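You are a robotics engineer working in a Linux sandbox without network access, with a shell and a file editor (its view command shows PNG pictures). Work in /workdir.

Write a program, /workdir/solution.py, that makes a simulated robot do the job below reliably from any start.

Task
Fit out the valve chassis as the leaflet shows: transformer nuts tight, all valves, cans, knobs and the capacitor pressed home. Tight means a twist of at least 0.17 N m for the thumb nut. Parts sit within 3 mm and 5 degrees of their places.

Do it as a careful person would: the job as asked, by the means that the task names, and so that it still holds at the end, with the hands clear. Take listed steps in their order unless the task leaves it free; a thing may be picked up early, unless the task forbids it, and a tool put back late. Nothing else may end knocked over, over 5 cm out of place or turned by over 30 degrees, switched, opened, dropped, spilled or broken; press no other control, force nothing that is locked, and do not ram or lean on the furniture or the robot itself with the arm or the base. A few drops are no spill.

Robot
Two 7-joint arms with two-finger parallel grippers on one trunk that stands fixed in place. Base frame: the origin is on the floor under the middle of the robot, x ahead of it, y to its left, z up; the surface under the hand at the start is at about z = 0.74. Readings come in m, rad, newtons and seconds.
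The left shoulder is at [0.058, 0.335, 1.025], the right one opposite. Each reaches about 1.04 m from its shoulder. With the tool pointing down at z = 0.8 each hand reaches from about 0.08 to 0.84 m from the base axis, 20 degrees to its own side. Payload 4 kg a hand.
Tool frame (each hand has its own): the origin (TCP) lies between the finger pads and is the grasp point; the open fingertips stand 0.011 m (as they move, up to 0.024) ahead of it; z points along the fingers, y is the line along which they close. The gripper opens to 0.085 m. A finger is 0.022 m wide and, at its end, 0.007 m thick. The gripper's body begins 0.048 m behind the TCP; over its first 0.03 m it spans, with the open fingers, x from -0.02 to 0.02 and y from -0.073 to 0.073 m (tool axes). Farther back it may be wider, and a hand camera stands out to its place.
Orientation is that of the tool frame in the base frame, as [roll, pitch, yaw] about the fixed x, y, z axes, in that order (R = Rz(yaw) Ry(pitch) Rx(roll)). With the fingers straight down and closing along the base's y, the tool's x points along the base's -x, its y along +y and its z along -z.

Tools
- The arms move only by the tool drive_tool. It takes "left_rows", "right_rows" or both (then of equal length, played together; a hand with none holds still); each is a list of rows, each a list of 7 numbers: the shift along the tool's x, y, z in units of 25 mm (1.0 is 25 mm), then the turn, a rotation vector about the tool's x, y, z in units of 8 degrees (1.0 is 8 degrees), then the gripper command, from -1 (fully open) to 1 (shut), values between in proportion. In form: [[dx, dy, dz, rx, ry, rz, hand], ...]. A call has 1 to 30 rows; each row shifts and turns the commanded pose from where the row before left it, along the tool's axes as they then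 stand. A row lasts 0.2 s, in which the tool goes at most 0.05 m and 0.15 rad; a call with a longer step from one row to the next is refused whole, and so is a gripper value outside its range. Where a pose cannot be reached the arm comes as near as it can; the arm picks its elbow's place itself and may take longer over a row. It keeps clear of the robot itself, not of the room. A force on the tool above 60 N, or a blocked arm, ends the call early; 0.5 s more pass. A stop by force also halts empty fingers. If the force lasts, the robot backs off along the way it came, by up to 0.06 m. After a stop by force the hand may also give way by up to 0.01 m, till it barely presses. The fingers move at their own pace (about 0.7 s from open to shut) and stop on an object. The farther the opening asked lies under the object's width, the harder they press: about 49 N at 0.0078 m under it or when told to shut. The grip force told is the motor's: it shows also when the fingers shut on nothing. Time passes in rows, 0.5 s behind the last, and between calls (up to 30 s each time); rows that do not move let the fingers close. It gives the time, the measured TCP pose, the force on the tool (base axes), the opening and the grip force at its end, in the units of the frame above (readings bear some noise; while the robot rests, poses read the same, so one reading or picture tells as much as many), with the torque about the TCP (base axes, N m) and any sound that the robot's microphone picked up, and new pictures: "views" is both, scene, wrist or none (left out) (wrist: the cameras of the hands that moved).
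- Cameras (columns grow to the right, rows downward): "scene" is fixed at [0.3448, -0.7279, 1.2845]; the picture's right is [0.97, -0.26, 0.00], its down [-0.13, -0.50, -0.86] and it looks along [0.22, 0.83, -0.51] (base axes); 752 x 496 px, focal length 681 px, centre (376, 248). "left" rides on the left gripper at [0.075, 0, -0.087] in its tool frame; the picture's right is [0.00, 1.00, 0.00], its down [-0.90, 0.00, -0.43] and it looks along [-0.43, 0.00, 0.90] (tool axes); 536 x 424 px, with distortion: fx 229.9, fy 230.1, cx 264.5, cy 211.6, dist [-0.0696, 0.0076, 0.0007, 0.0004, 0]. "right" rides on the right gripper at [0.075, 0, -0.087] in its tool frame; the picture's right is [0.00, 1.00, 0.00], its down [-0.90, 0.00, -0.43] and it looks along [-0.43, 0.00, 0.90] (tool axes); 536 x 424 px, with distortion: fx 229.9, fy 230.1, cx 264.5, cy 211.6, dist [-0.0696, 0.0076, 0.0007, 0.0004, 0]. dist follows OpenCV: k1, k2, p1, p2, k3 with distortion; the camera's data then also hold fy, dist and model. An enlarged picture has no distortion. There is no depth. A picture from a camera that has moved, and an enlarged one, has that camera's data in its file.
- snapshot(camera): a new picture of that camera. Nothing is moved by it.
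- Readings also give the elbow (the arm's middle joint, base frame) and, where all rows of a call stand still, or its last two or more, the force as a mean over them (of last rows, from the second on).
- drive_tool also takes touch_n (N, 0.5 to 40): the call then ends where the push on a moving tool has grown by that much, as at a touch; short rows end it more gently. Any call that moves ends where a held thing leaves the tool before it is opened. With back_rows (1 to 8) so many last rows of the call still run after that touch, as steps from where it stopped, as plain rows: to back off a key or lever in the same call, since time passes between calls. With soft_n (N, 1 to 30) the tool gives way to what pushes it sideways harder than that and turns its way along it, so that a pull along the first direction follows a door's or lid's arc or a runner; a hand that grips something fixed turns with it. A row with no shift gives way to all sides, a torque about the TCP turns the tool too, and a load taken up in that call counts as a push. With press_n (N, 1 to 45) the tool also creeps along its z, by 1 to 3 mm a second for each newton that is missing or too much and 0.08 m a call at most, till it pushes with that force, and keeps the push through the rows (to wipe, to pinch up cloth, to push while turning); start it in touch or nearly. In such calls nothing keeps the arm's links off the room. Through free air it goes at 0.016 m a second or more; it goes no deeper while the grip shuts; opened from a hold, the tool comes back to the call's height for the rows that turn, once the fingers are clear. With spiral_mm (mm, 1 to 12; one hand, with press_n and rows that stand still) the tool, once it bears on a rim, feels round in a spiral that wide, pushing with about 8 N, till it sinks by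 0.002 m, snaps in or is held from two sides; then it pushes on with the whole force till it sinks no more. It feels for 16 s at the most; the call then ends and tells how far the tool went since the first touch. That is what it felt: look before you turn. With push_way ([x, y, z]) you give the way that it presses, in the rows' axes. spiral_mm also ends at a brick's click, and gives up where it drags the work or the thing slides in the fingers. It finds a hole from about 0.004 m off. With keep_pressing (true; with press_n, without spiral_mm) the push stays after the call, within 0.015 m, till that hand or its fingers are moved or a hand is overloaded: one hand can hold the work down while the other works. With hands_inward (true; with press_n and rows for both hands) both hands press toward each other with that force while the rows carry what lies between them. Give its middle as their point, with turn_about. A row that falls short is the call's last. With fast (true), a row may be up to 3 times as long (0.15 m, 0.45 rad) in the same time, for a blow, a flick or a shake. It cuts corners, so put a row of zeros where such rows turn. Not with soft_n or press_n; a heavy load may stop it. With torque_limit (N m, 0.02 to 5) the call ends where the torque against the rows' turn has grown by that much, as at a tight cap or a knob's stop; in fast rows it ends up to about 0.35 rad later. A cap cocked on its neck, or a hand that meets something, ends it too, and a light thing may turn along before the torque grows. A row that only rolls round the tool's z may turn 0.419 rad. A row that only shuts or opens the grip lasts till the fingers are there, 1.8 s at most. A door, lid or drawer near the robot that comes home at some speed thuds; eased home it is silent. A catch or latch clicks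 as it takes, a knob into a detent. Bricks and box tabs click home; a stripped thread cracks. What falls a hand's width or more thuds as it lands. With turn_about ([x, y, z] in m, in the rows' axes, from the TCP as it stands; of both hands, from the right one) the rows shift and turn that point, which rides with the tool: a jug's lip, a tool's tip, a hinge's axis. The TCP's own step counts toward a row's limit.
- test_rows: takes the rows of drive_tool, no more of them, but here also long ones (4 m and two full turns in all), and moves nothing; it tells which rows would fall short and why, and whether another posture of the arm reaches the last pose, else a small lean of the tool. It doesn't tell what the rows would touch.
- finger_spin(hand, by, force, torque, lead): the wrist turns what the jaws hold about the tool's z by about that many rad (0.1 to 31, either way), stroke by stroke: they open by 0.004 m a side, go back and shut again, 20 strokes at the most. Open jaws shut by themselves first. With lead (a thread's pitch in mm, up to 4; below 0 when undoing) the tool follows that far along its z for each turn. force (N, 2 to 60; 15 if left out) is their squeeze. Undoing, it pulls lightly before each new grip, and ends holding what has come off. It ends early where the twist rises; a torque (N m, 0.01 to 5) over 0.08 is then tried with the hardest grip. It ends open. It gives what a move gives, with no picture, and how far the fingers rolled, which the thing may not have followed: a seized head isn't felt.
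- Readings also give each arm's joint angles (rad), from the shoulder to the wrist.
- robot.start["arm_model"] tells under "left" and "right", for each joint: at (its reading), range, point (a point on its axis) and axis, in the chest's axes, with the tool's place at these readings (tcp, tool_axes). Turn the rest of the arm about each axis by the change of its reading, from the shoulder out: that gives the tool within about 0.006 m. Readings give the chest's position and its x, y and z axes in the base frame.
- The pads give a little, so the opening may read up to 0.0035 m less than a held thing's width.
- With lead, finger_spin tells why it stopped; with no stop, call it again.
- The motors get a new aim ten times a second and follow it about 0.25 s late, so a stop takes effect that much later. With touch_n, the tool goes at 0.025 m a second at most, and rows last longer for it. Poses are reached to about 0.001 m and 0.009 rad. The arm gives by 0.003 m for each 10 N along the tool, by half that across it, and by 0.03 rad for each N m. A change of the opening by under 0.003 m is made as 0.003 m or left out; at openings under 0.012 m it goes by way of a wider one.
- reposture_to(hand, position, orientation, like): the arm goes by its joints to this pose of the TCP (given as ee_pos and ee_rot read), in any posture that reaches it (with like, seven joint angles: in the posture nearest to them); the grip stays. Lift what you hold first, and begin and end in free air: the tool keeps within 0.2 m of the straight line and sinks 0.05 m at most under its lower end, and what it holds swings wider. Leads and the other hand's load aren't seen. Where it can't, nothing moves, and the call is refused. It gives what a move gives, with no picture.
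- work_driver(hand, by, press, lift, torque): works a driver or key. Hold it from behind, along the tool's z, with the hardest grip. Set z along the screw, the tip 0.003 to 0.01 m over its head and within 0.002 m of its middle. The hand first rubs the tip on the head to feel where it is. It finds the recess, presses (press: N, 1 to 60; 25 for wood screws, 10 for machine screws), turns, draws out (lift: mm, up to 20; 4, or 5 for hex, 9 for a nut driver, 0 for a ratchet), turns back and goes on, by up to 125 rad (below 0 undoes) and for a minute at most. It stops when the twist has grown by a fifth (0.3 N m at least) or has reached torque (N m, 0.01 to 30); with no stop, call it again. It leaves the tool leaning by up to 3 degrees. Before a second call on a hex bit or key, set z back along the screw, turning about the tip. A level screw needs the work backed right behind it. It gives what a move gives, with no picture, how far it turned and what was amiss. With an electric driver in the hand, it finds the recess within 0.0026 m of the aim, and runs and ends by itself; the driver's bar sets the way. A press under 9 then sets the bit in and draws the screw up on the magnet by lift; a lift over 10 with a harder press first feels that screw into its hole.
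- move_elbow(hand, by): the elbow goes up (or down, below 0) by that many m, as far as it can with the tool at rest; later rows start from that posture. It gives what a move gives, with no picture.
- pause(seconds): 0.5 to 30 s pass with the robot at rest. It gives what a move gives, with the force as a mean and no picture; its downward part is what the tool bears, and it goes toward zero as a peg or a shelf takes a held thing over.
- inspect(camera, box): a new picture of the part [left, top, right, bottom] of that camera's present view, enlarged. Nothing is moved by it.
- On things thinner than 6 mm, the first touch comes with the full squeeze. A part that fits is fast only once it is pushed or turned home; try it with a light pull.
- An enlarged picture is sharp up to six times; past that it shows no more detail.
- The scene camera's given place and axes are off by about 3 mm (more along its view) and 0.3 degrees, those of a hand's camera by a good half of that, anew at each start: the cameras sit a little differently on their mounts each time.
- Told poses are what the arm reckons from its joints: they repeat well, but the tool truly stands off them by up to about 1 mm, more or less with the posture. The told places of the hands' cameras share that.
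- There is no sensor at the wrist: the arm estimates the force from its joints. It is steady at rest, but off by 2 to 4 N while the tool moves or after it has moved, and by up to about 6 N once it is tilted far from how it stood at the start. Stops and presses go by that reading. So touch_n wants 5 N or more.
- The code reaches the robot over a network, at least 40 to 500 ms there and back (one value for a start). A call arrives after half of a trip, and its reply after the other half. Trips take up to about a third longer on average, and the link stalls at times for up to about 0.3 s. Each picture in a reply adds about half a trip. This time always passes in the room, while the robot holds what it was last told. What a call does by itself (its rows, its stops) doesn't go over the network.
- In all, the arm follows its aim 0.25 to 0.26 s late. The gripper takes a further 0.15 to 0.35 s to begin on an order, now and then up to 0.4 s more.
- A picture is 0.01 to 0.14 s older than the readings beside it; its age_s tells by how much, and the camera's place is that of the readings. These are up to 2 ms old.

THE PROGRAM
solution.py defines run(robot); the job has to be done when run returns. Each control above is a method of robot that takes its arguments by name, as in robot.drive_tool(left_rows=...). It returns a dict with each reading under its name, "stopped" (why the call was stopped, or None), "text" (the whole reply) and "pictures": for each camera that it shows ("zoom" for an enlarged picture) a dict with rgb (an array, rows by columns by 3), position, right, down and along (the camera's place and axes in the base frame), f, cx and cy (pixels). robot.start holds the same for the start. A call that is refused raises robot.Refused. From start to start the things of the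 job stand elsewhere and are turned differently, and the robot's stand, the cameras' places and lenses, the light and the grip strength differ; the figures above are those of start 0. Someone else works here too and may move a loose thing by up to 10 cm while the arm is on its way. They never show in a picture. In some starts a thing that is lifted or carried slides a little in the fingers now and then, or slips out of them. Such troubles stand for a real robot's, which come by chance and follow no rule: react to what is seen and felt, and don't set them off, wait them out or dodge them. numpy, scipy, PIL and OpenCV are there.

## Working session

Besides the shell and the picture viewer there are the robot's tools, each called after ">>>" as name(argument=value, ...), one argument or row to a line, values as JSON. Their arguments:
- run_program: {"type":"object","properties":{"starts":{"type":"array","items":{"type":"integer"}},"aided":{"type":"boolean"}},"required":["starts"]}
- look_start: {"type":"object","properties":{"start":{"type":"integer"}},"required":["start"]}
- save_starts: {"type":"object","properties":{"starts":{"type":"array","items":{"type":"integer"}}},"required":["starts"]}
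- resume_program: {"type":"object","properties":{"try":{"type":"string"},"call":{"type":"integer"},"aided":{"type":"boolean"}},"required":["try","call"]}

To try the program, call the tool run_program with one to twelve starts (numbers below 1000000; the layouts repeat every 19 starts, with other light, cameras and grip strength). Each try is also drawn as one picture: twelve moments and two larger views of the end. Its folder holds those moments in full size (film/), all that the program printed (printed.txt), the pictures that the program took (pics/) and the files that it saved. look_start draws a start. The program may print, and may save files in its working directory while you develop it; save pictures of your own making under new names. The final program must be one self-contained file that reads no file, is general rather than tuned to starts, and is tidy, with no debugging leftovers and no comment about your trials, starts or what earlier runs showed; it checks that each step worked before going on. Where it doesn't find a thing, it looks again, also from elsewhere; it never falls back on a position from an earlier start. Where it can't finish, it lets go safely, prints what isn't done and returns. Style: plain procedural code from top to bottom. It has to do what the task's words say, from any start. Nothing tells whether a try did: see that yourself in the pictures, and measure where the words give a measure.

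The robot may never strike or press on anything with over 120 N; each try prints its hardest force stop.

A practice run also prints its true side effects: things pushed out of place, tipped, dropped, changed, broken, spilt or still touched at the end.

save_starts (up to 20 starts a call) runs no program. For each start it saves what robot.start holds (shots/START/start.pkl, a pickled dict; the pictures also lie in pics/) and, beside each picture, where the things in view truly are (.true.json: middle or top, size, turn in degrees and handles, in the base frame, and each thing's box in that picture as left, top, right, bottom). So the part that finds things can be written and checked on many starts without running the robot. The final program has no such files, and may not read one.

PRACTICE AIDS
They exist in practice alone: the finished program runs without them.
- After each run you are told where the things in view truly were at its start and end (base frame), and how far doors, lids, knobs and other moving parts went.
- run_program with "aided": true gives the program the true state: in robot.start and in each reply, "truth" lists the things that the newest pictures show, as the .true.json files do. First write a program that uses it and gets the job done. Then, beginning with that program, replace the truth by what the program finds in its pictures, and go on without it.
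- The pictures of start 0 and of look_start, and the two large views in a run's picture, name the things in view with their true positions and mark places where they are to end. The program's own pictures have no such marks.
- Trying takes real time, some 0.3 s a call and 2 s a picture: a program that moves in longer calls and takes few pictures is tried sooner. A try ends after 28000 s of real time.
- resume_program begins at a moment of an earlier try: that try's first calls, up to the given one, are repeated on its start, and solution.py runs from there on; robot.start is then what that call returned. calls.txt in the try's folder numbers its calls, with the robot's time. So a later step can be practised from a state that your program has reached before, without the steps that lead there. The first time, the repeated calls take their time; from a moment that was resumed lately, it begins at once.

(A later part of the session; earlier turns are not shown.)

View /workdir/runs/017_start55/film.png

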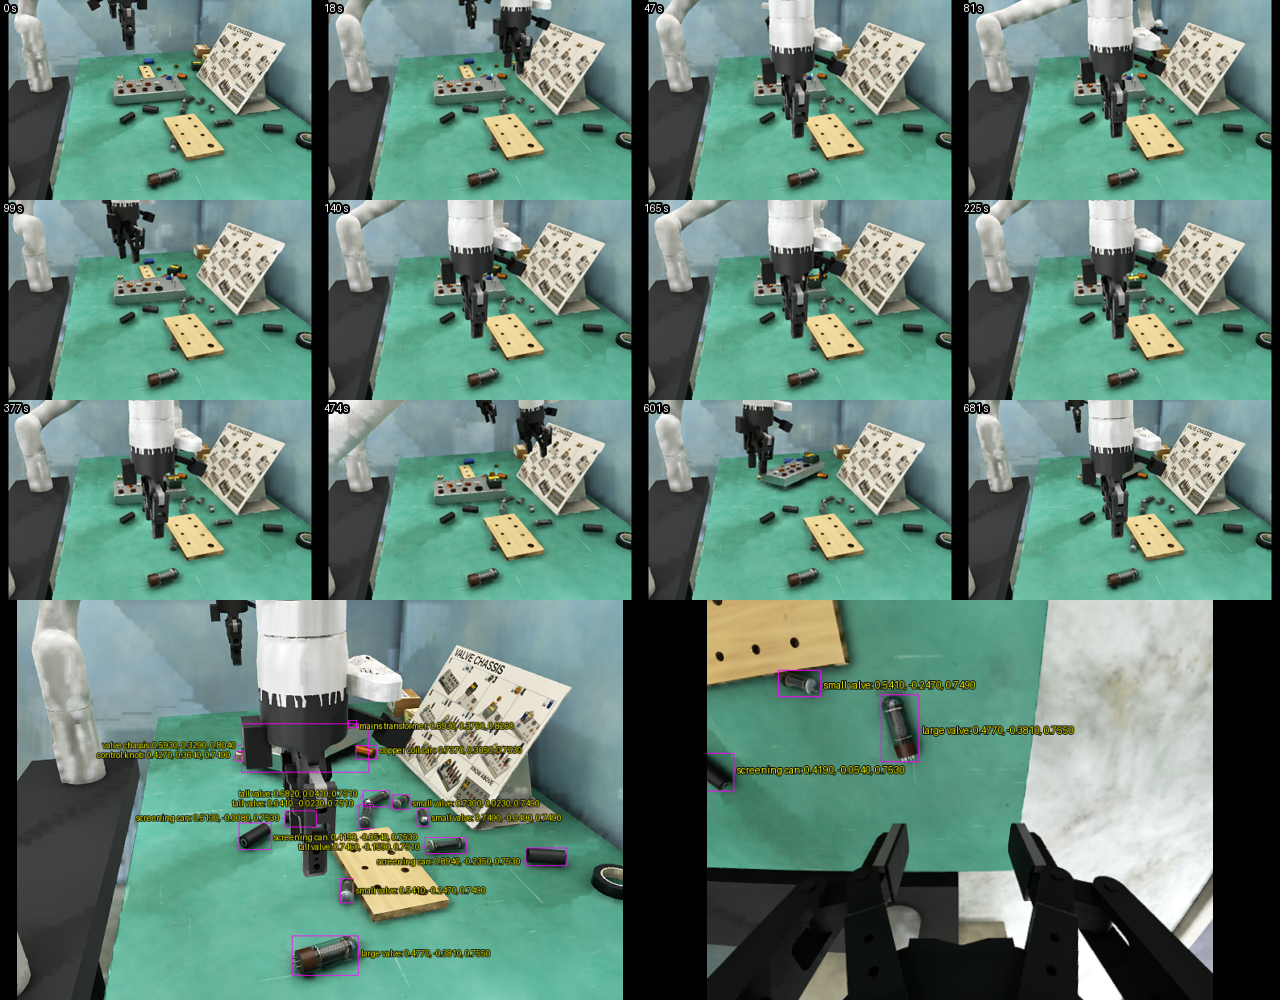

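```bash
cd /workdir; wc -l src/*.py; cat src/10_head.py src/15_models.py src/20_arm.py
```

```text
   79 src/10_head.py
  147 src/15_models.py
  227 src/20_arm.py
  139 src/30_camera.py
  279 src/40_find.py
  106 src/50_look.py
  191 src/60_plan.py
  229 src/70_act.py
   61 src/90_run.py
 1458 total
"""Fit out the valve chassis in the leaflet's order."""
from functools import cache
from itertools import combinations, islice, product
from types import SimpleNamespace

import cv2
import numpy as np
from scipy.optimize import least_squares, milp
from scipy.spatial.transform import Rotation

HANDS = ("left", "right")
OTHER = {"left": "right", "right": "left"}
SIDE = {"left": 1.0, "right": -1.0}
UP = np.array([0.0, 0.0, 1.0])
TABLE, FAR_EDGE = 0.74, 0.97
FULL_OPEN = 0.085
MAT = np.array([80.0, 140.0, 118.0])
CAMERA_AT = np.array([0.075, 0.0, -0.087])
CAMERA_AXES = np.array([[0.0, -0.903, -0.43], [1.0, 0.0, 0.0], [0.0, -0.43, 0.903]])
PICTURE_SIZE, FOCAL = np.array([536, 424]), 230
SHOULDER = {hand: np.array([0.058, 0.335 * SIDE[hand], 1.025]) for hand in HANDS}
UPPER_ARM, FOREARM, WRIST_BACK = 0.4208, 0.3143, 0.3095
MAX_STRETCH = 0.732
USUAL_JOINTS = [0.0, 0.5, 0.0, 1.5, 0.0, 1.2, 0.0]
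ARM_STIFFNESS, PRESS_SLANT, GRIP_SHARE = 1500, 0.33, 0.66
DETOUR = 12.0


class Trouble(Exception):
    """A step did not work out as it should."""


# ---------------------------------------------------------------- geometry

def unit(v):
    v = np.asarray(v, float)
    return v / np.linalg.norm(v)


def turn(vector):
    """Rotation matrix of a rotation vector."""
    x, y, z = vector
    angle = np.sqrt(x * x + y * y + z * z)
    if angle < 1e-12:
        return np.eye(3)
    k = np.array([[0, -z, y], [z, 0, -x], [-y, x, 0]]) / angle
    return np.eye(3) + np.sin(angle) * k + (1 - np.cos(angle)) * k @ k


def turn_vector(matrix):
    return Rotation.from_matrix(matrix).as_rotvec()


def yawed(angle):
    return turn([0.0, 0.0, angle])


def heading(angle):
    return np.array([np.cos(angle), np.sin(angle), 0.0])


def swing(a, b):
    """Rotation vector of the shortest turn from direction a to direction b."""
    axis = np.cross(a, b)
    size = np.linalg.norm(axis)
    return axis * (np.arctan2(size, a @ b) / size) if size > 1e-9 else np.zeros(3)


def tool_axes(camera_side, pointing):
    """Tool orientation with the fingers along `pointing` and the camera toward `camera_side`."""
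    z = unit(pointing)
    x = unit(camera_side - z * (camera_side @ z))
    return np.column_stack([x, np.cross(z, x), z])


def tip_ahead(opening):
    """How far the fingertips stand ahead of the TCP at this opening."""
    return np.sqrt(0.0575 ** 2 - (opening / 2 - 0.0057) ** 2) - 0.033


# ---------------------------------------------------------------- what the things look like (mm, RGB)

def features(rgb):
    """Colours as two hue values and a brightness, all zero on the bench mat."""
    def raw(colour):
        red, green, blue = np.moveaxis(np.asarray(colour, np.float32), -1, 0)
        total = red + green + blue + 30
        return np.stack([10 * (red - green) / total, 10 * (blue - green) / total, np.log(total)], -1)
    return raw(rgb) - raw(MAT)


def band(low, high, radius, colour, at=(0, 0), taper=1.0, glass=False):
    """A round piece of a shape, from `low` to `high` along the shape's axis."""
    angles = np.arange(12) * np.pi / 6
    return prism(low, high, 1.02 * radius * np.column_stack([np.cos(angles), np.sin(angles)]), colour, at, taper, glass)


def block(low, high, size, colour, at=(0, 0)):
    corners = np.tile([[1, 1], [-1, 1], [-1, -1], [1, -1]], (3, 1))
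    return prism(low, high, corners * size / 2, colour, at, 1.0, False)


def prism(low, high, outline, colour, at, taper, glass):
    points = np.vstack([np.column_stack([outline + at, [low] * 12]), np.column_stack([outline * taper + at, [high] * 12])])
    return points, [*features(colour).tolist(), 1.0], glass


def shape(pieces, length, radius=0.0, count=0, pins=0.0, dome=0.0):
    """A kind of thing. Its frame lies at the middle of its length, with z from its base to its top."""
    points = (np.array([piece[0] for piece in pieces]) - [0, 0, length / 2]) / 1000
    return SimpleNamespace(points=points, colours=np.array([piece[1] for piece in pieces]),
                           glass=np.array([piece[2] for piece in pieces]),
                           length=length / 1000, radius=radius / 1000, count=count, pins=pins / 1000, dome=dome / 1000)


def valve(length, radius, count, pins, base, base_colour):
    tint, dome = (31, 59, 47), length - 0.6 * radius
    return shape([band(base, dome, radius, tint, glass=True), band(dome, length, 0.9 * radius, tint, taper=0.5, glass=True),
                  band(0, 6.5, pins, (95, 115, 105)), band(6.5, base, radius, base_colour),
                  band(base, dome, 0.7 * radius, (62, 68, 62)), band(dome, length - 1.5, 0.75 * radius, (62, 73, 66), taper=0.5)],
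                 length, radius, count, pins, dome=radius)


def upright_valve(length, radius):
    return shape([band(0, length - radius, radius, (62, 110, 92), glass=True), band(length - radius, length - 3, radius, (35, 52, 50)),
                  band(length - 3, length - 1, 0.72 * radius, (112, 115, 112)), band(length - 1, length, 0.25 * radius, (190, 190, 190))], length)


def rack(size, holes):
    return shape([block(0, 15, size, (100, 85, 45)), block(15, 15.1, size, WOOD),
                  *[band(15.1, 15.2, radius, (85, 65, 45), (x, y)) for x, y, radius in holes]], 15)


BLACK, YELLOW, CREAM, STEEL = (12, 15, 12), (210, 175, 50), (225, 220, 187), (115, 119, 115)
BRASS, WOOD, ALUMINIUM = (180, 148, 36), (225, 190, 120), (196, 198, 194)
BACKDROPS = np.column_stack([features([MAT, WOOD, ALUMINIUM]), np.zeros(3)])
PLATE, RING_TOP, PLATE_SIZE = 45, 54, (298, 158)
STUDS, SHAFTS, LABELS = ((-108, 0), (-108, 52)), ((20, -57), (100, -57)), ((-14, -60), (66.5, -60))
SOCKETS = {"capacitor": (16.4, 10.6, (58, 85, 165), [(-108, -54)]),
           "large valve": (16.9, 11.2, (55, 55, 53), [(-38, 52)]),
           "tall valve": (11.9, 7.8, (95, 67, 55), [(20, 52), (70, 52), (120, 52)]),
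           "small valve": (10.2, 5.3, (200, 198, 186), [(-40, -2), (40, -2), (120, -2)]),
           "coil can": (13.4, 9.2, (195, 115, 50), [(0, -2), (80, -2)])}
RINGS = [(at, outer, inner, colour) for outer, inner, colour, places in SOCKETS.values() for at in places]
RACK_HOLES = {"small rack": [(-65, 0, 8), (-5, 0, 8), (60, 0, 9.5)],
              "large rack": [(-55, 30, 5.5), (0, 30, 5.5), (55, 30, 5.5), (-85, -30, 10), (-25, -30, 6.8), (30, -30, 6.8), (85, -30, 6.8)]}
LANDMARKS = ([(*at, RING_TOP) for at, *_ in RINGS] + [(*at, PLATE) for at in SHAFTS + LABELS]
             + [(x * PLATE_SIZE[0] / 2, y * PLATE_SIZE[1] / 2, PLATE) for x in (-1, 1) for y in (-1, 1)])
LEAFLET_WIDTH, LEAFLET_SLANT, LEAFLET_LEAN = 0.411, 0.3, np.radians(30)
FLAT_PARTS, CANS = ("transformer", "nut", "knob"), ("capacitor", "screening can", "coil can")
USUAL_FIT = {"small valve": 0.72, "tall valve": 0.74, "large valve": 0.73, "screening can": 0.76}
SIZES = {"chassis": (300, 160), "small rack": (190, 60), "large rack": (230, 120), "transformer": (52, 72)}
SHAPES = {
    "chassis": shape([block(0, PLATE, SIZES["chassis"], (43, 68, 56)), block(PLATE, PLATE + 0.1, PLATE_SIZE, ALUMINIUM),
                      *[block(PLATE + 0.1, PLATE + 0.2, (34, 8), (110, 110, 108), at) for at in LABELS],
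                      *[band(PLATE, RING_TOP, outer, colour, at) for at, outer, inner, colour in RINGS],
                      *[band(RING_TOP, RING_TOP + 0.1, inner, (42, 36, 32), at) for at, outer, inner, colour in RINGS],
                      *[band(PLATE, 91, 2.5, STEEL, at) for at in STUDS],
                      *[band(PLATE, 48, 6.5, YELLOW, at) for at in SHAFTS], *[band(48, 60.5, 3, STEEL, at) for at in SHAFTS]], 0),
    "leaflet": shape([(np.array([[x, y, z] for x, z in [(0, 0), (150, 260), (200, 0)] * 4 for y in (-205, 205)]), [*features((175, 172, 165)).tolist(), 1.0], False)], 0),
    "small rack": rack(SIZES["small rack"], RACK_HOLES["small rack"]),
    "large rack": rack(SIZES["large rack"], RACK_HOLES["large rack"]),
    "transformer": shape([block(0.1, 35, SIZES["transformer"], (12, 27, 18)), block(35, 35.1, SIZES["transformer"], (52, 72, 55)),
                          block(35.1, 37, (44, 24), YELLOW),
                          *[band(low, low + 0.1, 3.8, BLACK, (0, y)) for low in (0, 35.1) for y in (-26, 26)]], 37, 26, 1),
    "nut": shape([band(0.1, 13, 12.8, (95, 90, 30)), band(0, 0.1, 12.8, BRASS), band(13, 13.1, 12.8, BRASS),
                  band(-0.1, 0, 2.8, (40, 35, 15)), band(13.1, 13.2, 2.8, (40, 35, 15))], 13, 12.8, 2),
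    "capacitor": shape([band(0, 6.5, 7, (65, 105, 90)), band(6.5, 64.5, 15.5, (29, 63, 130)), band(64.5, 65, 13, (35, 65, 56))],
                       65, 15.5, 1, 8),
    "large valve": valve(89, 15.5, 1, 9, 26, (60, 44, 37)),
    "tall valve": valve(73, 11, 3, 6, 10, (130, 152, 140)),
    "small valve": valve(51, 9.5, 3, 5, 10, (130, 152, 140)),
    "screening can": shape([band(0, 0.1, 11, BLACK), band(0.1, 58, 13, (31, 37, 35)), band(58, 58.9, 7, (130, 140, 132)),
                            band(58.9, 59, 4, BLACK)], 59, 13, 3),
    "coil can": shape([band(0, 6.5, 6, (65, 105, 85)), band(6.5, 54.5, 13, (105, 66, 23)), band(54.5, 56, 3, BLACK)], 56, 13, 2, 7),
    "knob": shape([band(0, 0.1, 3.5, (60, 60, 50)), band(0.1, 16, 12.8, (107, 115, 86)), band(16, 16.9, 12, CREAM),
                   band(16.9, 17, 8, YELLOW)], 17, 12.8, 2),
}
# Seen from above, an upright part's side mirrors what it stands on and its top mirrors the lamps.
UPRIGHT = {kind: upright_valve(1000 * model.length, 1000 * model.radius) for kind, model in SHAPES.items() if model.dome}
UPRIGHT["screening can"] = shape([band(0, 58, 13, (16, 38, 30), glass=True), band(58, 58.1, 13, (50, 52, 50)),
                                  band(58.1, 58.9, 6.7, (215, 215, 215)), band(58.9, 59, 4.2, (55, 55, 55))], 59)
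PARTS = [kind for kind, model in SHAPES.items() if model.count]

# The leaflet's steps: each kind with its places on the chassis and the height of its base there.
LEAFLET = [("transformer", [(-108, 26)], PLATE), ("nut", STUDS, 80),
           *[(kind, SOCKETS[kind][3], 47.5) for kind in ("capacitor", "large valve", "tall valve", "small valve")],
           ("screening can", SOCKETS["small valve"][3], 46.5), ("coil can", SOCKETS["coil can"][3], 47.5), ("knob", SHAFTS, 50.5)]
STEPS = [(kind, (*at, base + 500 * SHAPES[kind].length)) for kind, places, base in LEAFLET for at in places]


def thing(kind, centre, axes):
    return SimpleNamespace(kind=kind, centre=np.array(centre, float), axes=axes, fit=-1.0)


def spot_on(item, x, y, z):
    """A point given in mm in a thing's frame."""
    return item.centre + np.array([x, y, z]).T @ item.axes.T / 1000


def solids_of(item):
    """A thing as boxes (three half sizes) and cylinders (radius and half length), each with its centre and axes."""
    model = SHAPES[item.kind]
    if item.kind == "chassis":
        posts = [(at, outer, RING_TOP) for at, outer, *_ in RINGS] + [(at, 2.5, 91) for at in STUDS] + [(at, 3, 60.5) for at in SHAFTS]
        return ([(spot_on(item, 0, 0, PLATE / 2), item.axes, np.array([*SIZES["chassis"], PLATE]) / 2000)]
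                + [(spot_on(item, *at, top / 2), item.axes, np.array([radius, top / 2]) / 1000) for at, radius, top in posts])
    if item.kind == "leaflet":
        axes = item.axes @ turn([0, LEAFLET_LEAN, 0])
        return [(item.centre + axes @ [0.15, 0, LEAFLET_SLANT / 2], axes, np.array([0.3, LEAFLET_WIDTH + 0.01, LEAFLET_SLANT]) / 2)]
    if item.kind in SIZES:
        return [(item.centre, item.axes, np.array([*SIZES[item.kind], 1000 * model.length]) / 2000)]
    return [(item.centre, item.axes, np.array([model.radius, model.length / 2]))]


def clearance(points, solids):
    """The least distance of these points from the solids; below 0 inside one."""
    least = 1.0
    for centre, axes, half in solids:
        local = np.abs((points - centre) @ axes)
        if len(half) == 2:
            local = np.column_stack([np.hypot(local[:, 0], local[:, 1]), local[:, 2]])
        beyond = local - half
        least = min(least, (np.linalg.norm(np.maximum(beyond, 0), axis=1) + np.minimum(beyond.max(1), 0)).min())
    return least


# ---------------------------------------------------------------- arms

def pose_of(job, hand):
    return np.array(job.now[hand + "_ee_pos"]), Rotation.from_euler("xyz", job.now[hand + "_ee_rot"]).as_matrix()


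def apart(a, b):
    """The distance and the angle between two poses."""
    return np.linalg.norm(a[0] - b[0]), np.arccos(np.clip((np.trace(a[1].T @ b[1]) - 1) / 2, -1, 1))


def shifted(pose, by):
    return pose[0] + by, pose[1]


def backed_off(pose, distance):
    return shifted(pose, -distance * pose[1][:, 2])


def posture(hand, pose):
    """Stretch, wrist bend, wrist roll and forward tilt of the upper arm at a pose, with the elbow uppermost."""
    reach = pose[0] - WRIST_BACK * pose[1][:, 2] - SHOULDER[hand]
    stretch = np.linalg.norm(reach)
    line, span = reach / stretch, min(max(stretch, 0.12), UPPER_ARM + FOREARM - 1e-4)
    along = (UPPER_ARM ** 2 - FOREARM ** 2 + span ** 2) / (2 * span)
    elbow = along * line + np.sqrt(UPPER_ARM ** 2 - along ** 2) * unit(UP - line * line[2])
    x, y, z = unit(reach - elbow) @ pose[1]
    return stretch, np.arctan2(np.hypot(x, y), z), np.arctan2(-y, x), np.arccos(line[2]) - np.arccos(along / UPPER_ARM)


def strain(hand, *poses):
    """0 for easy poses, growing toward the arm's limits; above 1 they are not to be used."""
    return max(max(0.0, (stretch - 0.68) / (MAX_STRETCH - 0.68), (0.34 - stretch) / 0.06, (bend - 1.7) / 0.25, (0.7 - bend) / 0.35,
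                   (abs(roll) - 2.4) / 0.45, (0.38 - tilt) / 0.2) for stretch, bend, roll, tilt in (posture(hand, pose) for pose in poses))


def within_reach(hand, pose):
    """The pose, drawn in toward the shoulder if the arm would be overstretched."""
    reach = pose[0] - WRIST_BACK * pose[1][:, 2] - SHOULDER[hand]
    share = min(1.0, np.sqrt(MAX_STRETCH ** 2 - reach[2] ** 2) / np.linalg.norm(reach[:2]))
    return shifted(pose, (share - 1) * reach * [1, 1, 0])


@cache
def gripper_points(opening):
    """Points all over the hand at this opening, in the tool frame."""
    gap, tip = 500 * opening, 1000 * tip_ahead(opening)
    boxes = [(-11, 11, gap, gap + 7, tip - 4, tip, 6),
             *[(-11, 11, gap, gap + 10.4 + 0.4 * back, tip - back, tip - back, 7) for back in (7, 13, 20, 27, 34)],
             (-15, 15, gap + 7, gap + 28, tip - 46, tip - 39, 10), (-18, 18, gap + 10, 0.7 * gap + 40, -37, -37, 12),
             (-20, 20, 0, 0.4 * gap + 53, -52, -52, 14), (-20, 20, 0, 73, -75, -75, 14), (-55, 100, 0, 18, -83, -83, 18),
             (-55, 100, 0, 38, -120, -100, 26), (-45, 80, 0, 48, -170, -140, 32), (-45, 45, 0, 45, -330, -220, 55)]
    points = np.vstack([np.stack(np.meshgrid(*[np.linspace(low, high, int(np.ceil((high - low) / box[6])) + 1)
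                                               for low, high in np.reshape(box[:6], (3, 2))]), -1).reshape(-1, 3) for box in boxes])
    return np.vstack([points, points * [1, -1, 1]]) / 1000


def hand_points(pose, opening, hold=None):
    """Points all over the hand, and over what it holds, in the base frame."""
    points = gripper_points(round(opening, 3))
    if hold:
        points = np.vstack([points, hold.centre + SHAPES[hold.kind].points.reshape(-1, 3)[::3] @ hold.axes.T])
    return pose[0] + points @ pose[1].T


def hand_solids(job, hand, pose):
    """A hand at a pose, with what it holds, as solids."""
    boxes = [((0, 0, -5), (15, 500 * job.now[hand + "_width"] + 28, 29)), ((0, 0, -55), (20, 73, 25)),
             ((22, 0, -125), (78, 48, 45)), ((0, 0, -250), (45, 80))]
    solids = [(pose[0] + pose[1] @ centre / 1000, pose[1], np.array(half) / 1000) for centre, half in boxes]
    return solids + (solids_of(carried(job.hold[hand], pose)) if job.hold[hand] else [])


def obstacles(job, without=None):
    """The solids of all that is known to stand on or round the bench."""
    surroundings = [(np.array([0.6, job.wall + 0.5, 1.0]), np.eye(3), np.array([1.0, 0.5, 1.0])),
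                    (np.array([FAR_EDGE + 0.5, 0.0, TABLE]), np.eye(3), np.array([0.5, 1.0, 0.08]))]
    return surroundings + [solid for item in fixtures(job) + job.loose if item is not without for solid in solids_of(item)]


def room_at(solids, poses, opening, hold=None):
    """The least gap between a hand at these poses and the solids or the bench."""
    points = np.vstack([hand_points(pose, opening, hold) for pose in poses])
    return min(clearance(points, solids), points[:, 2].min() - TABLE)


def line_to(start, goal, step=0.045):
    """Poses, a row apart, along a straight line."""
    distance, angle = apart(start, goal)
    spin = turn_vector(goal[1] @ start[1].T)
    count = int(np.ceil(max(distance / step, angle / 0.13, 1)))
    return [(start[0] + (goal[0] - start[0]) * share, turn(spin * share) @ start[1]) for share in np.arange(1, count + 1) / count]


def arc_to(hand, start, goal, roll):
    """Poses, a row apart, with the wrist going straight and rolling, from `roll` on, the way round that it can."""
    lean = swing(start[1][:, 2], goal[1][:, 2])
    twist = turn_vector((turn(lean) @ start[1]).T @ goal[1])[2]
    wrist, last_wrist = backed_off(start, WRIST_BACK)[0], backed_off(goal, WRIST_BACK)[0]

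    def at(share):
        axes = turn(lean * share) @ start[1] @ yawed(twist * share)
        return wrist + (last_wrist - wrist) * share + WRIST_BACK * axes[:, 2], axes

    rolls = np.unwrap([roll] + [posture(hand, at(share))[2] for share in np.linspace(0, 1, 9)])
    twist -= 2 * np.pi * np.round(rolls[-1] / (2 * np.pi))
    fine = [at(share) for share in np.linspace(0, 1, 21)]
    count = int(np.ceil(max(1, *(20 * max(np.divide(apart(a, b), (0.047, 0.14))) for a, b in zip(fine, fine[1:])))))
    return [at(share) for share in np.arange(1, count + 1) / count]


def route(job, hand, goal, other_pose):
    """The lowest way to a pose that keeps the hand and its load clear of everything, the other hand included."""
    start, hold = job.aim[hand], job.hold[hand]
    solids = obstacles(job) + hand_solids(job, OTHER[hand], other_pose)
    opening = max(job.now[hand + "_width"], job.opening[hand])
    roll = SIDE[hand] * job.now[hand + "_joint angles"][6]
    lowest, highest = sorted((start[0][2], goal[0][2]))
    ways = []
    for back, aside in ((0, 0), (0.08, 0), (0, 0.06), (0.16, 0), (0.08, 0.12)):
        for height in (lowest, *(highest + np.array([0, 0.025, 0.05, 0.08, 0.12]))):
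            lifts = [np.array([-back * (pose[0][0] > 0.6), aside * SIDE[hand], max(height - pose[0][2], 0)]) for pose in (start, goal)]
            first, last = (within_reach(hand, shifted(pose, lift)) if lift.any() else pose for pose, lift in zip((start, goal), lifts))
            across = arc_to(hand, first, last, roll)
            path = line_to(start, first) * (first is not start) + across + line_to(last, goal) * (last is not goal)
            checked = [pose for a, b in zip([start] + path, path) for pose in line_to(a, b, 0.024)
                       if min(np.linalg.norm((pose[0] - end[0])[:2]) for end in (start, goal)) > 0.003]
            ways.append((room_at(solids, [first, last] + checked, opening, hold), path))
            if ways[-1][0] > 0.013:
                return path
    return max(ways, key=lambda way: way[0])[1]


def rows_along(start, poses, opening):
    grip = float(np.clip(1 - 2 * opening / FULL_OPEN, -1, 1))
    rows = []
    for (position, axes), (next_position, next_axes) in zip([start] + poses, poses):
        shift, spin = (next_position - position) @ axes / 0.025, turn_vector(axes.T @ next_axes) / np.radians(8)
        rows.append([*shift.tolist(), *spin.tolist(), grip])
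    return rows


def padded(paths):
    count = max(len(poses) for poses in paths.values())
    return {hand: poses + poses[-1:] * (count - len(poses)) for hand, poses in paths.items()}


def drive(job, paths, **options):
    """Run one hand, or both together, through lists of poses. Tells why they stopped early, if they did."""
    paths = padded(paths)
    rows = {hand + "_rows": rows_along(job.aim[hand], poses, job.opening[hand]) for hand, poses in paths.items()}
    for first in range(0, max(map(len, rows.values())), 30):
        job.now = job.robot.drive_tool(**{name: each[first:first + 30] for name, each in rows.items()}, views="none", **options)
        if job.now["stopped"]:
            break
    for hand, poses in paths.items():
        measured = pose_of(job, hand)
        distance, angle = apart(poses[-1], measured)
        trust = 1.0 if job.now["stopped"] or "press_n" in options or distance > 0.0025 or angle > 0.02 else 0.3
        job.aim[hand] = (poses[-1][0] + trust * (measured[0] - poses[-1][0]),
                         turn(trust * turn_vector(measured[1] @ poses[-1][1].T)) @ poses[-1][1])
    for hand, hold in job.hold.items():
        if hold and (job.now[hand + "_width"] < 0.008 or "left the tool" in (job.now["stopped"] or "")):
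            job.hold[hand] = None
            raise Trouble(f"the {hold.kind} slipped out of the fingers")
    return job.now["stopped"]


def glide(job, hand, goal, **options):
    """A short straight move; in small steps where it is to end at a touch."""
    return drive(job, {hand: line_to(job.aim[hand], goal, 0.005 if "touch_n" in options else 0.045)}, **options)


def would_meet(job, paths):
    """Whether the two hands would come close to each other if they went their ways together."""
    left, right = padded(paths).values()
    first, second = paths
    return any(clearance(hand_points(a, FULL_OPEN, job.hold[first]), hand_solids(job, second, b)) < 0.03
               for a, b in zip(left[2:-1], right[2:-1]))


def parked(hand):
    return np.array([0.44, 0.46 * SIDE[hand], 0.98]), tool_axes(heading(0), -UP)


def untangle(job, hand):
    """Bring an arm whose shoulder has swung over back to its usual posture, with the elbow up."""
    swivel, tilt, twist = job.now[hand + "_joint angles"][:3]
    if tilt < 0 or max(abs(swivel), abs(twist)) > 1.7:
        drive(job, {hand: route(job, hand, shifted(parked(hand), 0.02 * UP), job.aim[OTHER[hand]])})
        job.now = job.robot.reposture_to(hand=hand, position=job.now[hand + "_ee_pos"], orientation=job.now[hand + "_ee_rot"], like=USUAL_JOINTS)
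        job.aim[hand] = pose_of(job, hand)


def travel(job, goals):
    """Bring hands to their poses through free air: together, or in the order given where they would meet."""
    for _ in range(3):
        due = [hand for hand, goal in goals.items() if np.max(np.divide(apart(job.aim[hand], goal), (0.004, 0.03))) > 1]
        if not due:
            return
        for hand in due:
            untangle(job, hand)
        others = [job.aim[OTHER[due[0]]], goals[due[0]]]
        paths = {hand: route(job, hand, goals[hand], other) for hand, other in zip(due, others)}
        for group in [{hand: paths[hand]} for hand in due] if len(due) == 2 and would_meet(job, paths) else [paths]:
            if drive(job, group):
                raise Trouble("an arm was stopped on its way")
    if any(apart(job.aim[hand], goal)[0] > 0.01 for hand, goal in goals.items()):
        raise Trouble("an arm did not get where it should")


def send(job, hand, goal):
    """One hand goes to a pose while the other gets out of its way."""
    travel(job, {OTHER[hand]: parked(OTHER[hand]), hand: goal})


def set_grip(job, hand, opening):
    job.opening[hand] = opening
    drive(job, {hand: [job.aim[hand]]})
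    return job.now[hand + "_width"]


def let_go(job, hand, slack):
    job.hold[hand] = None
    set_grip(job, hand, min(job.now[hand + "_width"] + slack, FULL_OPEN))
```

```bash
cd /workdir; cat src/70_act.py src/90_run.py
```

```text
# ---------------------------------------------------------------- handling parts

def heard(job, sound):
    return sound in job.now.get("heard", "")


def close_on(job, hand, width):
    """Shut the jaws. Tells whether they hold something of this width; if not, they open again and back off."""
    if -0.0033 < set_grip(job, hand, 0.0) - width < 0.06 * width:
        return True
    let_go(job, hand, max(width + 0.01 - job.now[hand + "_width"], 0.006))
    glide(job, hand, backed_off(job.aim[hand], 0.05))
    return False


def feel_toward(job, hand, goal):
    """Go gently to a pose; if something is in the way, back out."""
    start = job.aim[hand]
    if glide(job, hand, goal, touch_n=10) and apart(job.aim[hand], goal)[0] > 0.004:
        glide(job, hand, start)
        raise Trouble("something is in the way of the fingers")


def take_hold(job, hand, part, rest):
    """Note how a part sits in the jaws, and how it would rest if it were put down."""
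    job.hold[hand] = hold_of(part, pose_of(job, hand))
    job.hold[hand].rest = rest


def pick(job, plan, place):
    """Look at the part from above its grasp, choose the grasp again by what is seen, and lift the part."""
    part = plan.part
    ends_unknown = place and is_lying(part) and part.kind in CANS
    for _ in range(5):
        job.opening[plan.hand] = plan.way.opening
        if ends_unknown:
            look_at_end(job, plan.hand, part)
        else:
            send(job, plan.hand, plan.hover)
            look_closely(job, plan.hand, part)
        ends_unknown, plan = False, plan_pick(job, part, place)
        if plan.cost == np.inf:
            raise Trouble(f"there is no room for the fingers round the {part.kind}")
        if np.max(np.divide(apart(job.aim[plan.hand], plan.hover), (0.025, 0.3))) < 1:
            break
    else:
        raise Trouble(f"the {part.kind} looks different each time")
    hand, pose = plan.hand, plan.way.pose
    job.opening[hand] = plan.way.opening
    job.failed_grasps.append(pose)
    glide(job, hand, backed_off(pose, 0.035))
    feel_toward(job, hand, pose)
    if not close_on(job, hand, plan.way.width):
        job.ghosts.append(part)
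        raise Trouble(f"the jaws did not close on a {part.kind}")
    job.failed_grasps.pop()
    job.loose = [other for other in job.loose if other is not part]
    take_hold(job, hand, part, carried(plan.hold, pose).axes)
    glide(job, hand, shifted(pose, 0.025 * UP))
    return plan


def put_aside(job, hand, pickers):
    """Set the held part down on the bench."""
    hold, pose = job.hold[hand], plan_aside(job, hand, pickers)
    send(job, hand, shifted(pose, 0.03 * UP))
    glide(job, hand, shifted(pose, -0.012 * UP), touch_n=7)
    let_go(job, hand, 0.014)
    job.loose.append(carried(hold, pose))
    withdraw(job, hand, 0.05)


def hand_over(job, giver, receiving):
    """The other hand takes the part over its top. Both pairs of jaws centre it, one across the other."""
    taker, model = OTHER[giver], SHAPES[receiving.kind]
    giving, taking, waiting = plan_handover(job, giver, receiving)
    job.opening[taker] = 2 * model.radius + 0.015
    travel(job, {giver: giving, taker: waiting})
    feel_toward(job, taker, taking)
    if not close_on(job, taker, 2 * model.radius):
        raise Trouble(f"the other hand did not get hold of the {receiving.kind}")
    take_hold(job, taker, carried(job.hold[giver], pose_of(job, giver)), np.eye(3))
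    let_go(job, giver, 0.02)
    glide(job, giver, backed_off(giving, 0.06))


# ---------------------------------------------------------------- fitting parts

def approach(job, hand, place):
    """Carry the held part over its place and measure the chassis from there. Gives the tool's pose with the part home."""
    hold = job.hold[hand]
    rise = hover_rise(job, hold.kind, place) * UP
    for _ in range(3):
        angle = best_placing(job, hand, hold, place)[1]
        if angle is None:
            raise Trouble(f"the place of the {hold.kind} is out of reach")
        planned = carrying(hold, spot_on(job.chassis, *place), job.chassis.axes @ yawed(angle))
        send(job, hand, within_reach(hand, shifted(planned, rise)))
        view = look(job, hand, spot_on(job.chassis, *place[:2], PLATE), zoom=1.15)
        if fit_chassis(job, [view], 0.008, [carried(hold, pose_of(job, hand))]) < 2:
            find_chassis_again(job, OTHER[hand])
            continue
        home = carrying(hold, spot_on(job.chassis, *place), job.chassis.axes @ yawed(angle))
        glide(job, hand, within_reach(hand, shifted(home, rise)))
        return home
    raise Trouble("the chassis is not where it was")


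def height_above(job, hand, home):
    return job.now[hand + "_ee_pos"][2] - home[0][2]


def lower(job, hand, home, entry, force):
    """Go down till the part, which may first touch `entry` above its home, bears on something."""
    glide(job, hand, within_reach(hand, shifted(home, (entry + 0.012) * UP)))
    glide(job, hand, shifted(home, -0.012 * UP), touch_n=force)


def push(job, hand, way, force, rows, **options):
    """Press with this force. Unless the call ends in a stop, the arm's aim is left beyond the tool by the arm's give."""
    if not drive(job, {hand: [job.aim[hand]] * rows}, press_n=force, push_way=(way @ job.aim[hand][1]).tolist(), **options):
        job.give = way * max(job.now[hand + "_force"][2], 0) / ARM_STIFFNESS


def press(job, hand, force, rows=5):
    """Press down, slanting toward the shoulder against the arm's outward give. Tells whether something snapped in."""
    push(job, hand, unit(PRESS_SLANT * unit((SHOULDER[hand] - job.aim[hand][0]) * [1, 1, 0]) - UP), force, rows)
    return heard(job, "snap")


def withdraw(job, hand, rise):
    """Go straight up from where the tool stands."""
    start = pose_of(job, hand)
    job.aim[hand], job.give = shifted(job.aim[hand], job.give), np.zeros(3)
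    drive(job, {hand: [start] + line_to(start, within_reach(hand, shifted(start, rise * UP)), 0.025)})
    job.aim[hand] = pose_of(job, hand)


def drop_over_stud(job, hand, home, entry, seated, force):
    """Lower a part over its stud, feeling round for it till the part is no more than `seated` above its home."""
    for _ in range(3):
        lower(job, hand, home, entry, force)
        if height_above(job, hand, home) > seated:
            push(job, hand, -UP, 10, 3, spiral_mm=3)
        if height_above(job, hand, home) < seated + 0.005:
            return
        withdraw(job, hand, 0.015)
    raise Trouble(f"the {job.hold[hand].kind} does not go over its stud")


def seat_transformer(job, hand, home):
    drop_over_stud(job, hand, home, 0.046, 0.011, 12)
    let_go(job, hand, 0.01)


def screw_on_nut(job, hand, home):
    """Set the nut on its stud, take it again by its upper part and run it down till it is tight."""
    drop_over_stud(job, hand, home, 0.011, 0.009, 6)
    x, y, _ = carried(job.hold[hand], pose_of(job, hand)).centre
    let_go(job, hand, 0.008)
    withdraw(job, hand, 0.003)
    height = TABLE + 0.0906 + tip_ahead(0.025)
    glide(job, hand, (np.array([x, y, height]), home[1]))
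    for _ in range(6):
        job.now = job.robot.finger_spin(hand=hand, by=20, force=15, torque=0.25, lead=0.8)
        job.aim[hand], job.opening[hand] = pose_of(job, hand), job.now[hand + "_width"]
        descent = height - job.aim[hand][0][2]
        if "twist" in (job.now["stopped"] or "") and descent > 0.002:
            return
        if "nothing" in (job.now["stopped"] or ""):
            break
        if descent > 0.0045:
            glide(job, hand, shifted(job.aim[hand], (descent - 0.004) * UP))
    let_go(job, hand, 0.034 - job.now[hand + "_width"])
    raise Trouble("the nut did not run down its stud")


def press_harder(job, hand, home):
    """Press a part that stands in its socket with more force than the jaws can hold.

    A valve slides up in them till the palm bears on its dome; a flat top is pressed with the fingertips."""
    part = carried(job.hold[hand], home)
    model = SHAPES[part.kind]
    if not model.dome:
        let_go(job, hand, 0.008)
        withdraw(job, hand, 0.035)
        set_grip(job, hand, 0.0)
        tips = np.array([-0.011 * np.clip(home[1][2, 0] / 0.1, -1, 1), 0, tip_ahead(0.0)])
        lower(job, hand, (part.centre + model.length / 2 * UP - home[1] @ tips, home[1]), 0.002, 6)
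    if not heard(job, "snap") and not press(job, hand, 45, rows=15):
        raise Trouble(f"the {part.kind} does not snap in")
    if model.dome:
        let_go(job, hand, 0.008)


def press_home(job, hand, home):
    """Press the held part in. If it doesn't snap in, try all round its place, and press harder where it sank deepest."""
    hold, heights = job.hold[hand], []
    entry = {"screening can": 0.054, "knob": 0.011}.get(hold.kind, 0.0065)
    offsets = [np.zeros(3)] + [0.0022 * heading(angle) for angle in np.radians([0, 180, 60, 240, 120, 300])]
    for offset in offsets * 2:
        goal = shifted(home, home[1] @ offset * [1, 1, 0])
        lower(job, hand, goal, entry, 6)
        if hold.kind == "screening can" and height_above(job, hand, home) > 0.03:
            hold.axes, hold.rest = flipped(hold).axes, turn([np.pi, 0, 0])
            raise Trouble("the screening can does not go over its valve")
        if heard(job, "snap") or press(job, hand, GRIP_SHARE * job.now[hand + "_grip_force"]):
            return let_go(job, hand, 0.008)
        heights.append(height_above(job, hand, home))
        in_socket = len(heights) >= len(offsets) and heights[-1] < min(min(heights) + 0.0006, max(heights) - 0.001)
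        if in_socket or hold.kind == "screening can":
            return press_harder(job, hand, goal)
        if len(heights) == len(offsets) and np.ptp(heights) < 0.001:
            break
        withdraw(job, hand, 0.01)
    raise Trouble(f"the {hold.kind} does not find its socket")


def install(job, hand, place):
    kind = job.hold[hand].kind
    home = approach(job, hand, place)
    try:
        {"transformer": seat_transformer, "nut": screw_on_nut}.get(kind, press_home)(job, hand, home)
    finally:
        withdraw(job, hand, max(hover_rise(job, kind, place) - height_above(job, hand, home), 0.01))
    if heard(job, "pop"):
        raise Trouble(f"the {kind} came out again")
    job.fitted.append((kind, place))


# ---------------------------------------------------------------- the job

def choose_pick(job, kind, place):
    """The easiest part of this kind, or else a neighbour that has to go first; and the place that it is meant for."""
    parts = [part for part in job.loose if part.kind == kind]
    if not parts:
        raise Trouble(f"no loose {kind} is to be seen")
    neighbours = [other for other in job.loose
                  if other.kind != kind and any(clearance(part.centre[None], solids_of(other)) < 0.06 for part in parts)]
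    for choice, goal in ((parts, place), (neighbours, None)):
        plans = [plan for plan in (plan_pick(job, part, goal) for part in choice) if plan.cost < np.inf]
        if plans:
            return min(plans, key=lambda plan: plan.cost), goal
    raise Trouble(f"there is no room for the fingers round the {kind}")


def fit_part(job, kind, place):
    """Fetch a part of this kind, by way of a handier spot if need be, and fit it at its place."""
    for _ in range(5):
        plan = pick(job, *choose_pick(job, kind, place))
        if plan.aside:
            put_aside(job, plan.hand, pickers_for(job, kind, place))
            continue
        if plan.receiving:
            hand_over(job, plan.hand, plan.receiving)
        return install(job, OTHER[plan.hand] if plan.receiving else plan.hand, place)
    raise Trouble(f"no grasp brings the {kind} to its place")


def free_hands(job):
    """Put down whatever the hands still hold."""
    for hand in HANDS:
        if job.hold[hand]:
            put_aside(job, hand, HANDS)


def run(robot):
    job = SimpleNamespace(robot=robot, now=robot.start, chassis=None, furniture=[], loose=[], fitted=[], views=[], wall=0.67,
                          ghosts=[], failed_grasps=[], sweeps=0, calibrated=False, mount={hand: np.zeros(6) for hand in HANDS},
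                          hold=dict.fromkeys(HANDS), opening=dict.fromkeys(HANDS, FULL_OPEN), give=np.zeros(3))
    job.aim = {hand: pose_of(job, hand) for hand in HANDS}
    unsure, setbacks = True, 0
    while len(job.fitted) < len(STEPS) and setbacks < 8:
        try:
            if unsure:
                free_hands(job)
                survey(job)
            fit_part(job, *STEPS[len(job.fitted)])
            unsure, setbacks = False, 0
        except (Trouble, robot.Refused) as trouble:
            print(f"Setback: {trouble}.")
            unsure, setbacks = True, setbacks + 1
    for kind, _ in STEPS[len(job.fitted):]:
        print(f"Not done: {kind}.")
    try:
        free_hands(job)
        travel(job, {hand: parked(hand) for hand in HANDS})
    except (Trouble, robot.Refused) as trouble:
        print(f"The hands are not clear: {trouble}.")
```

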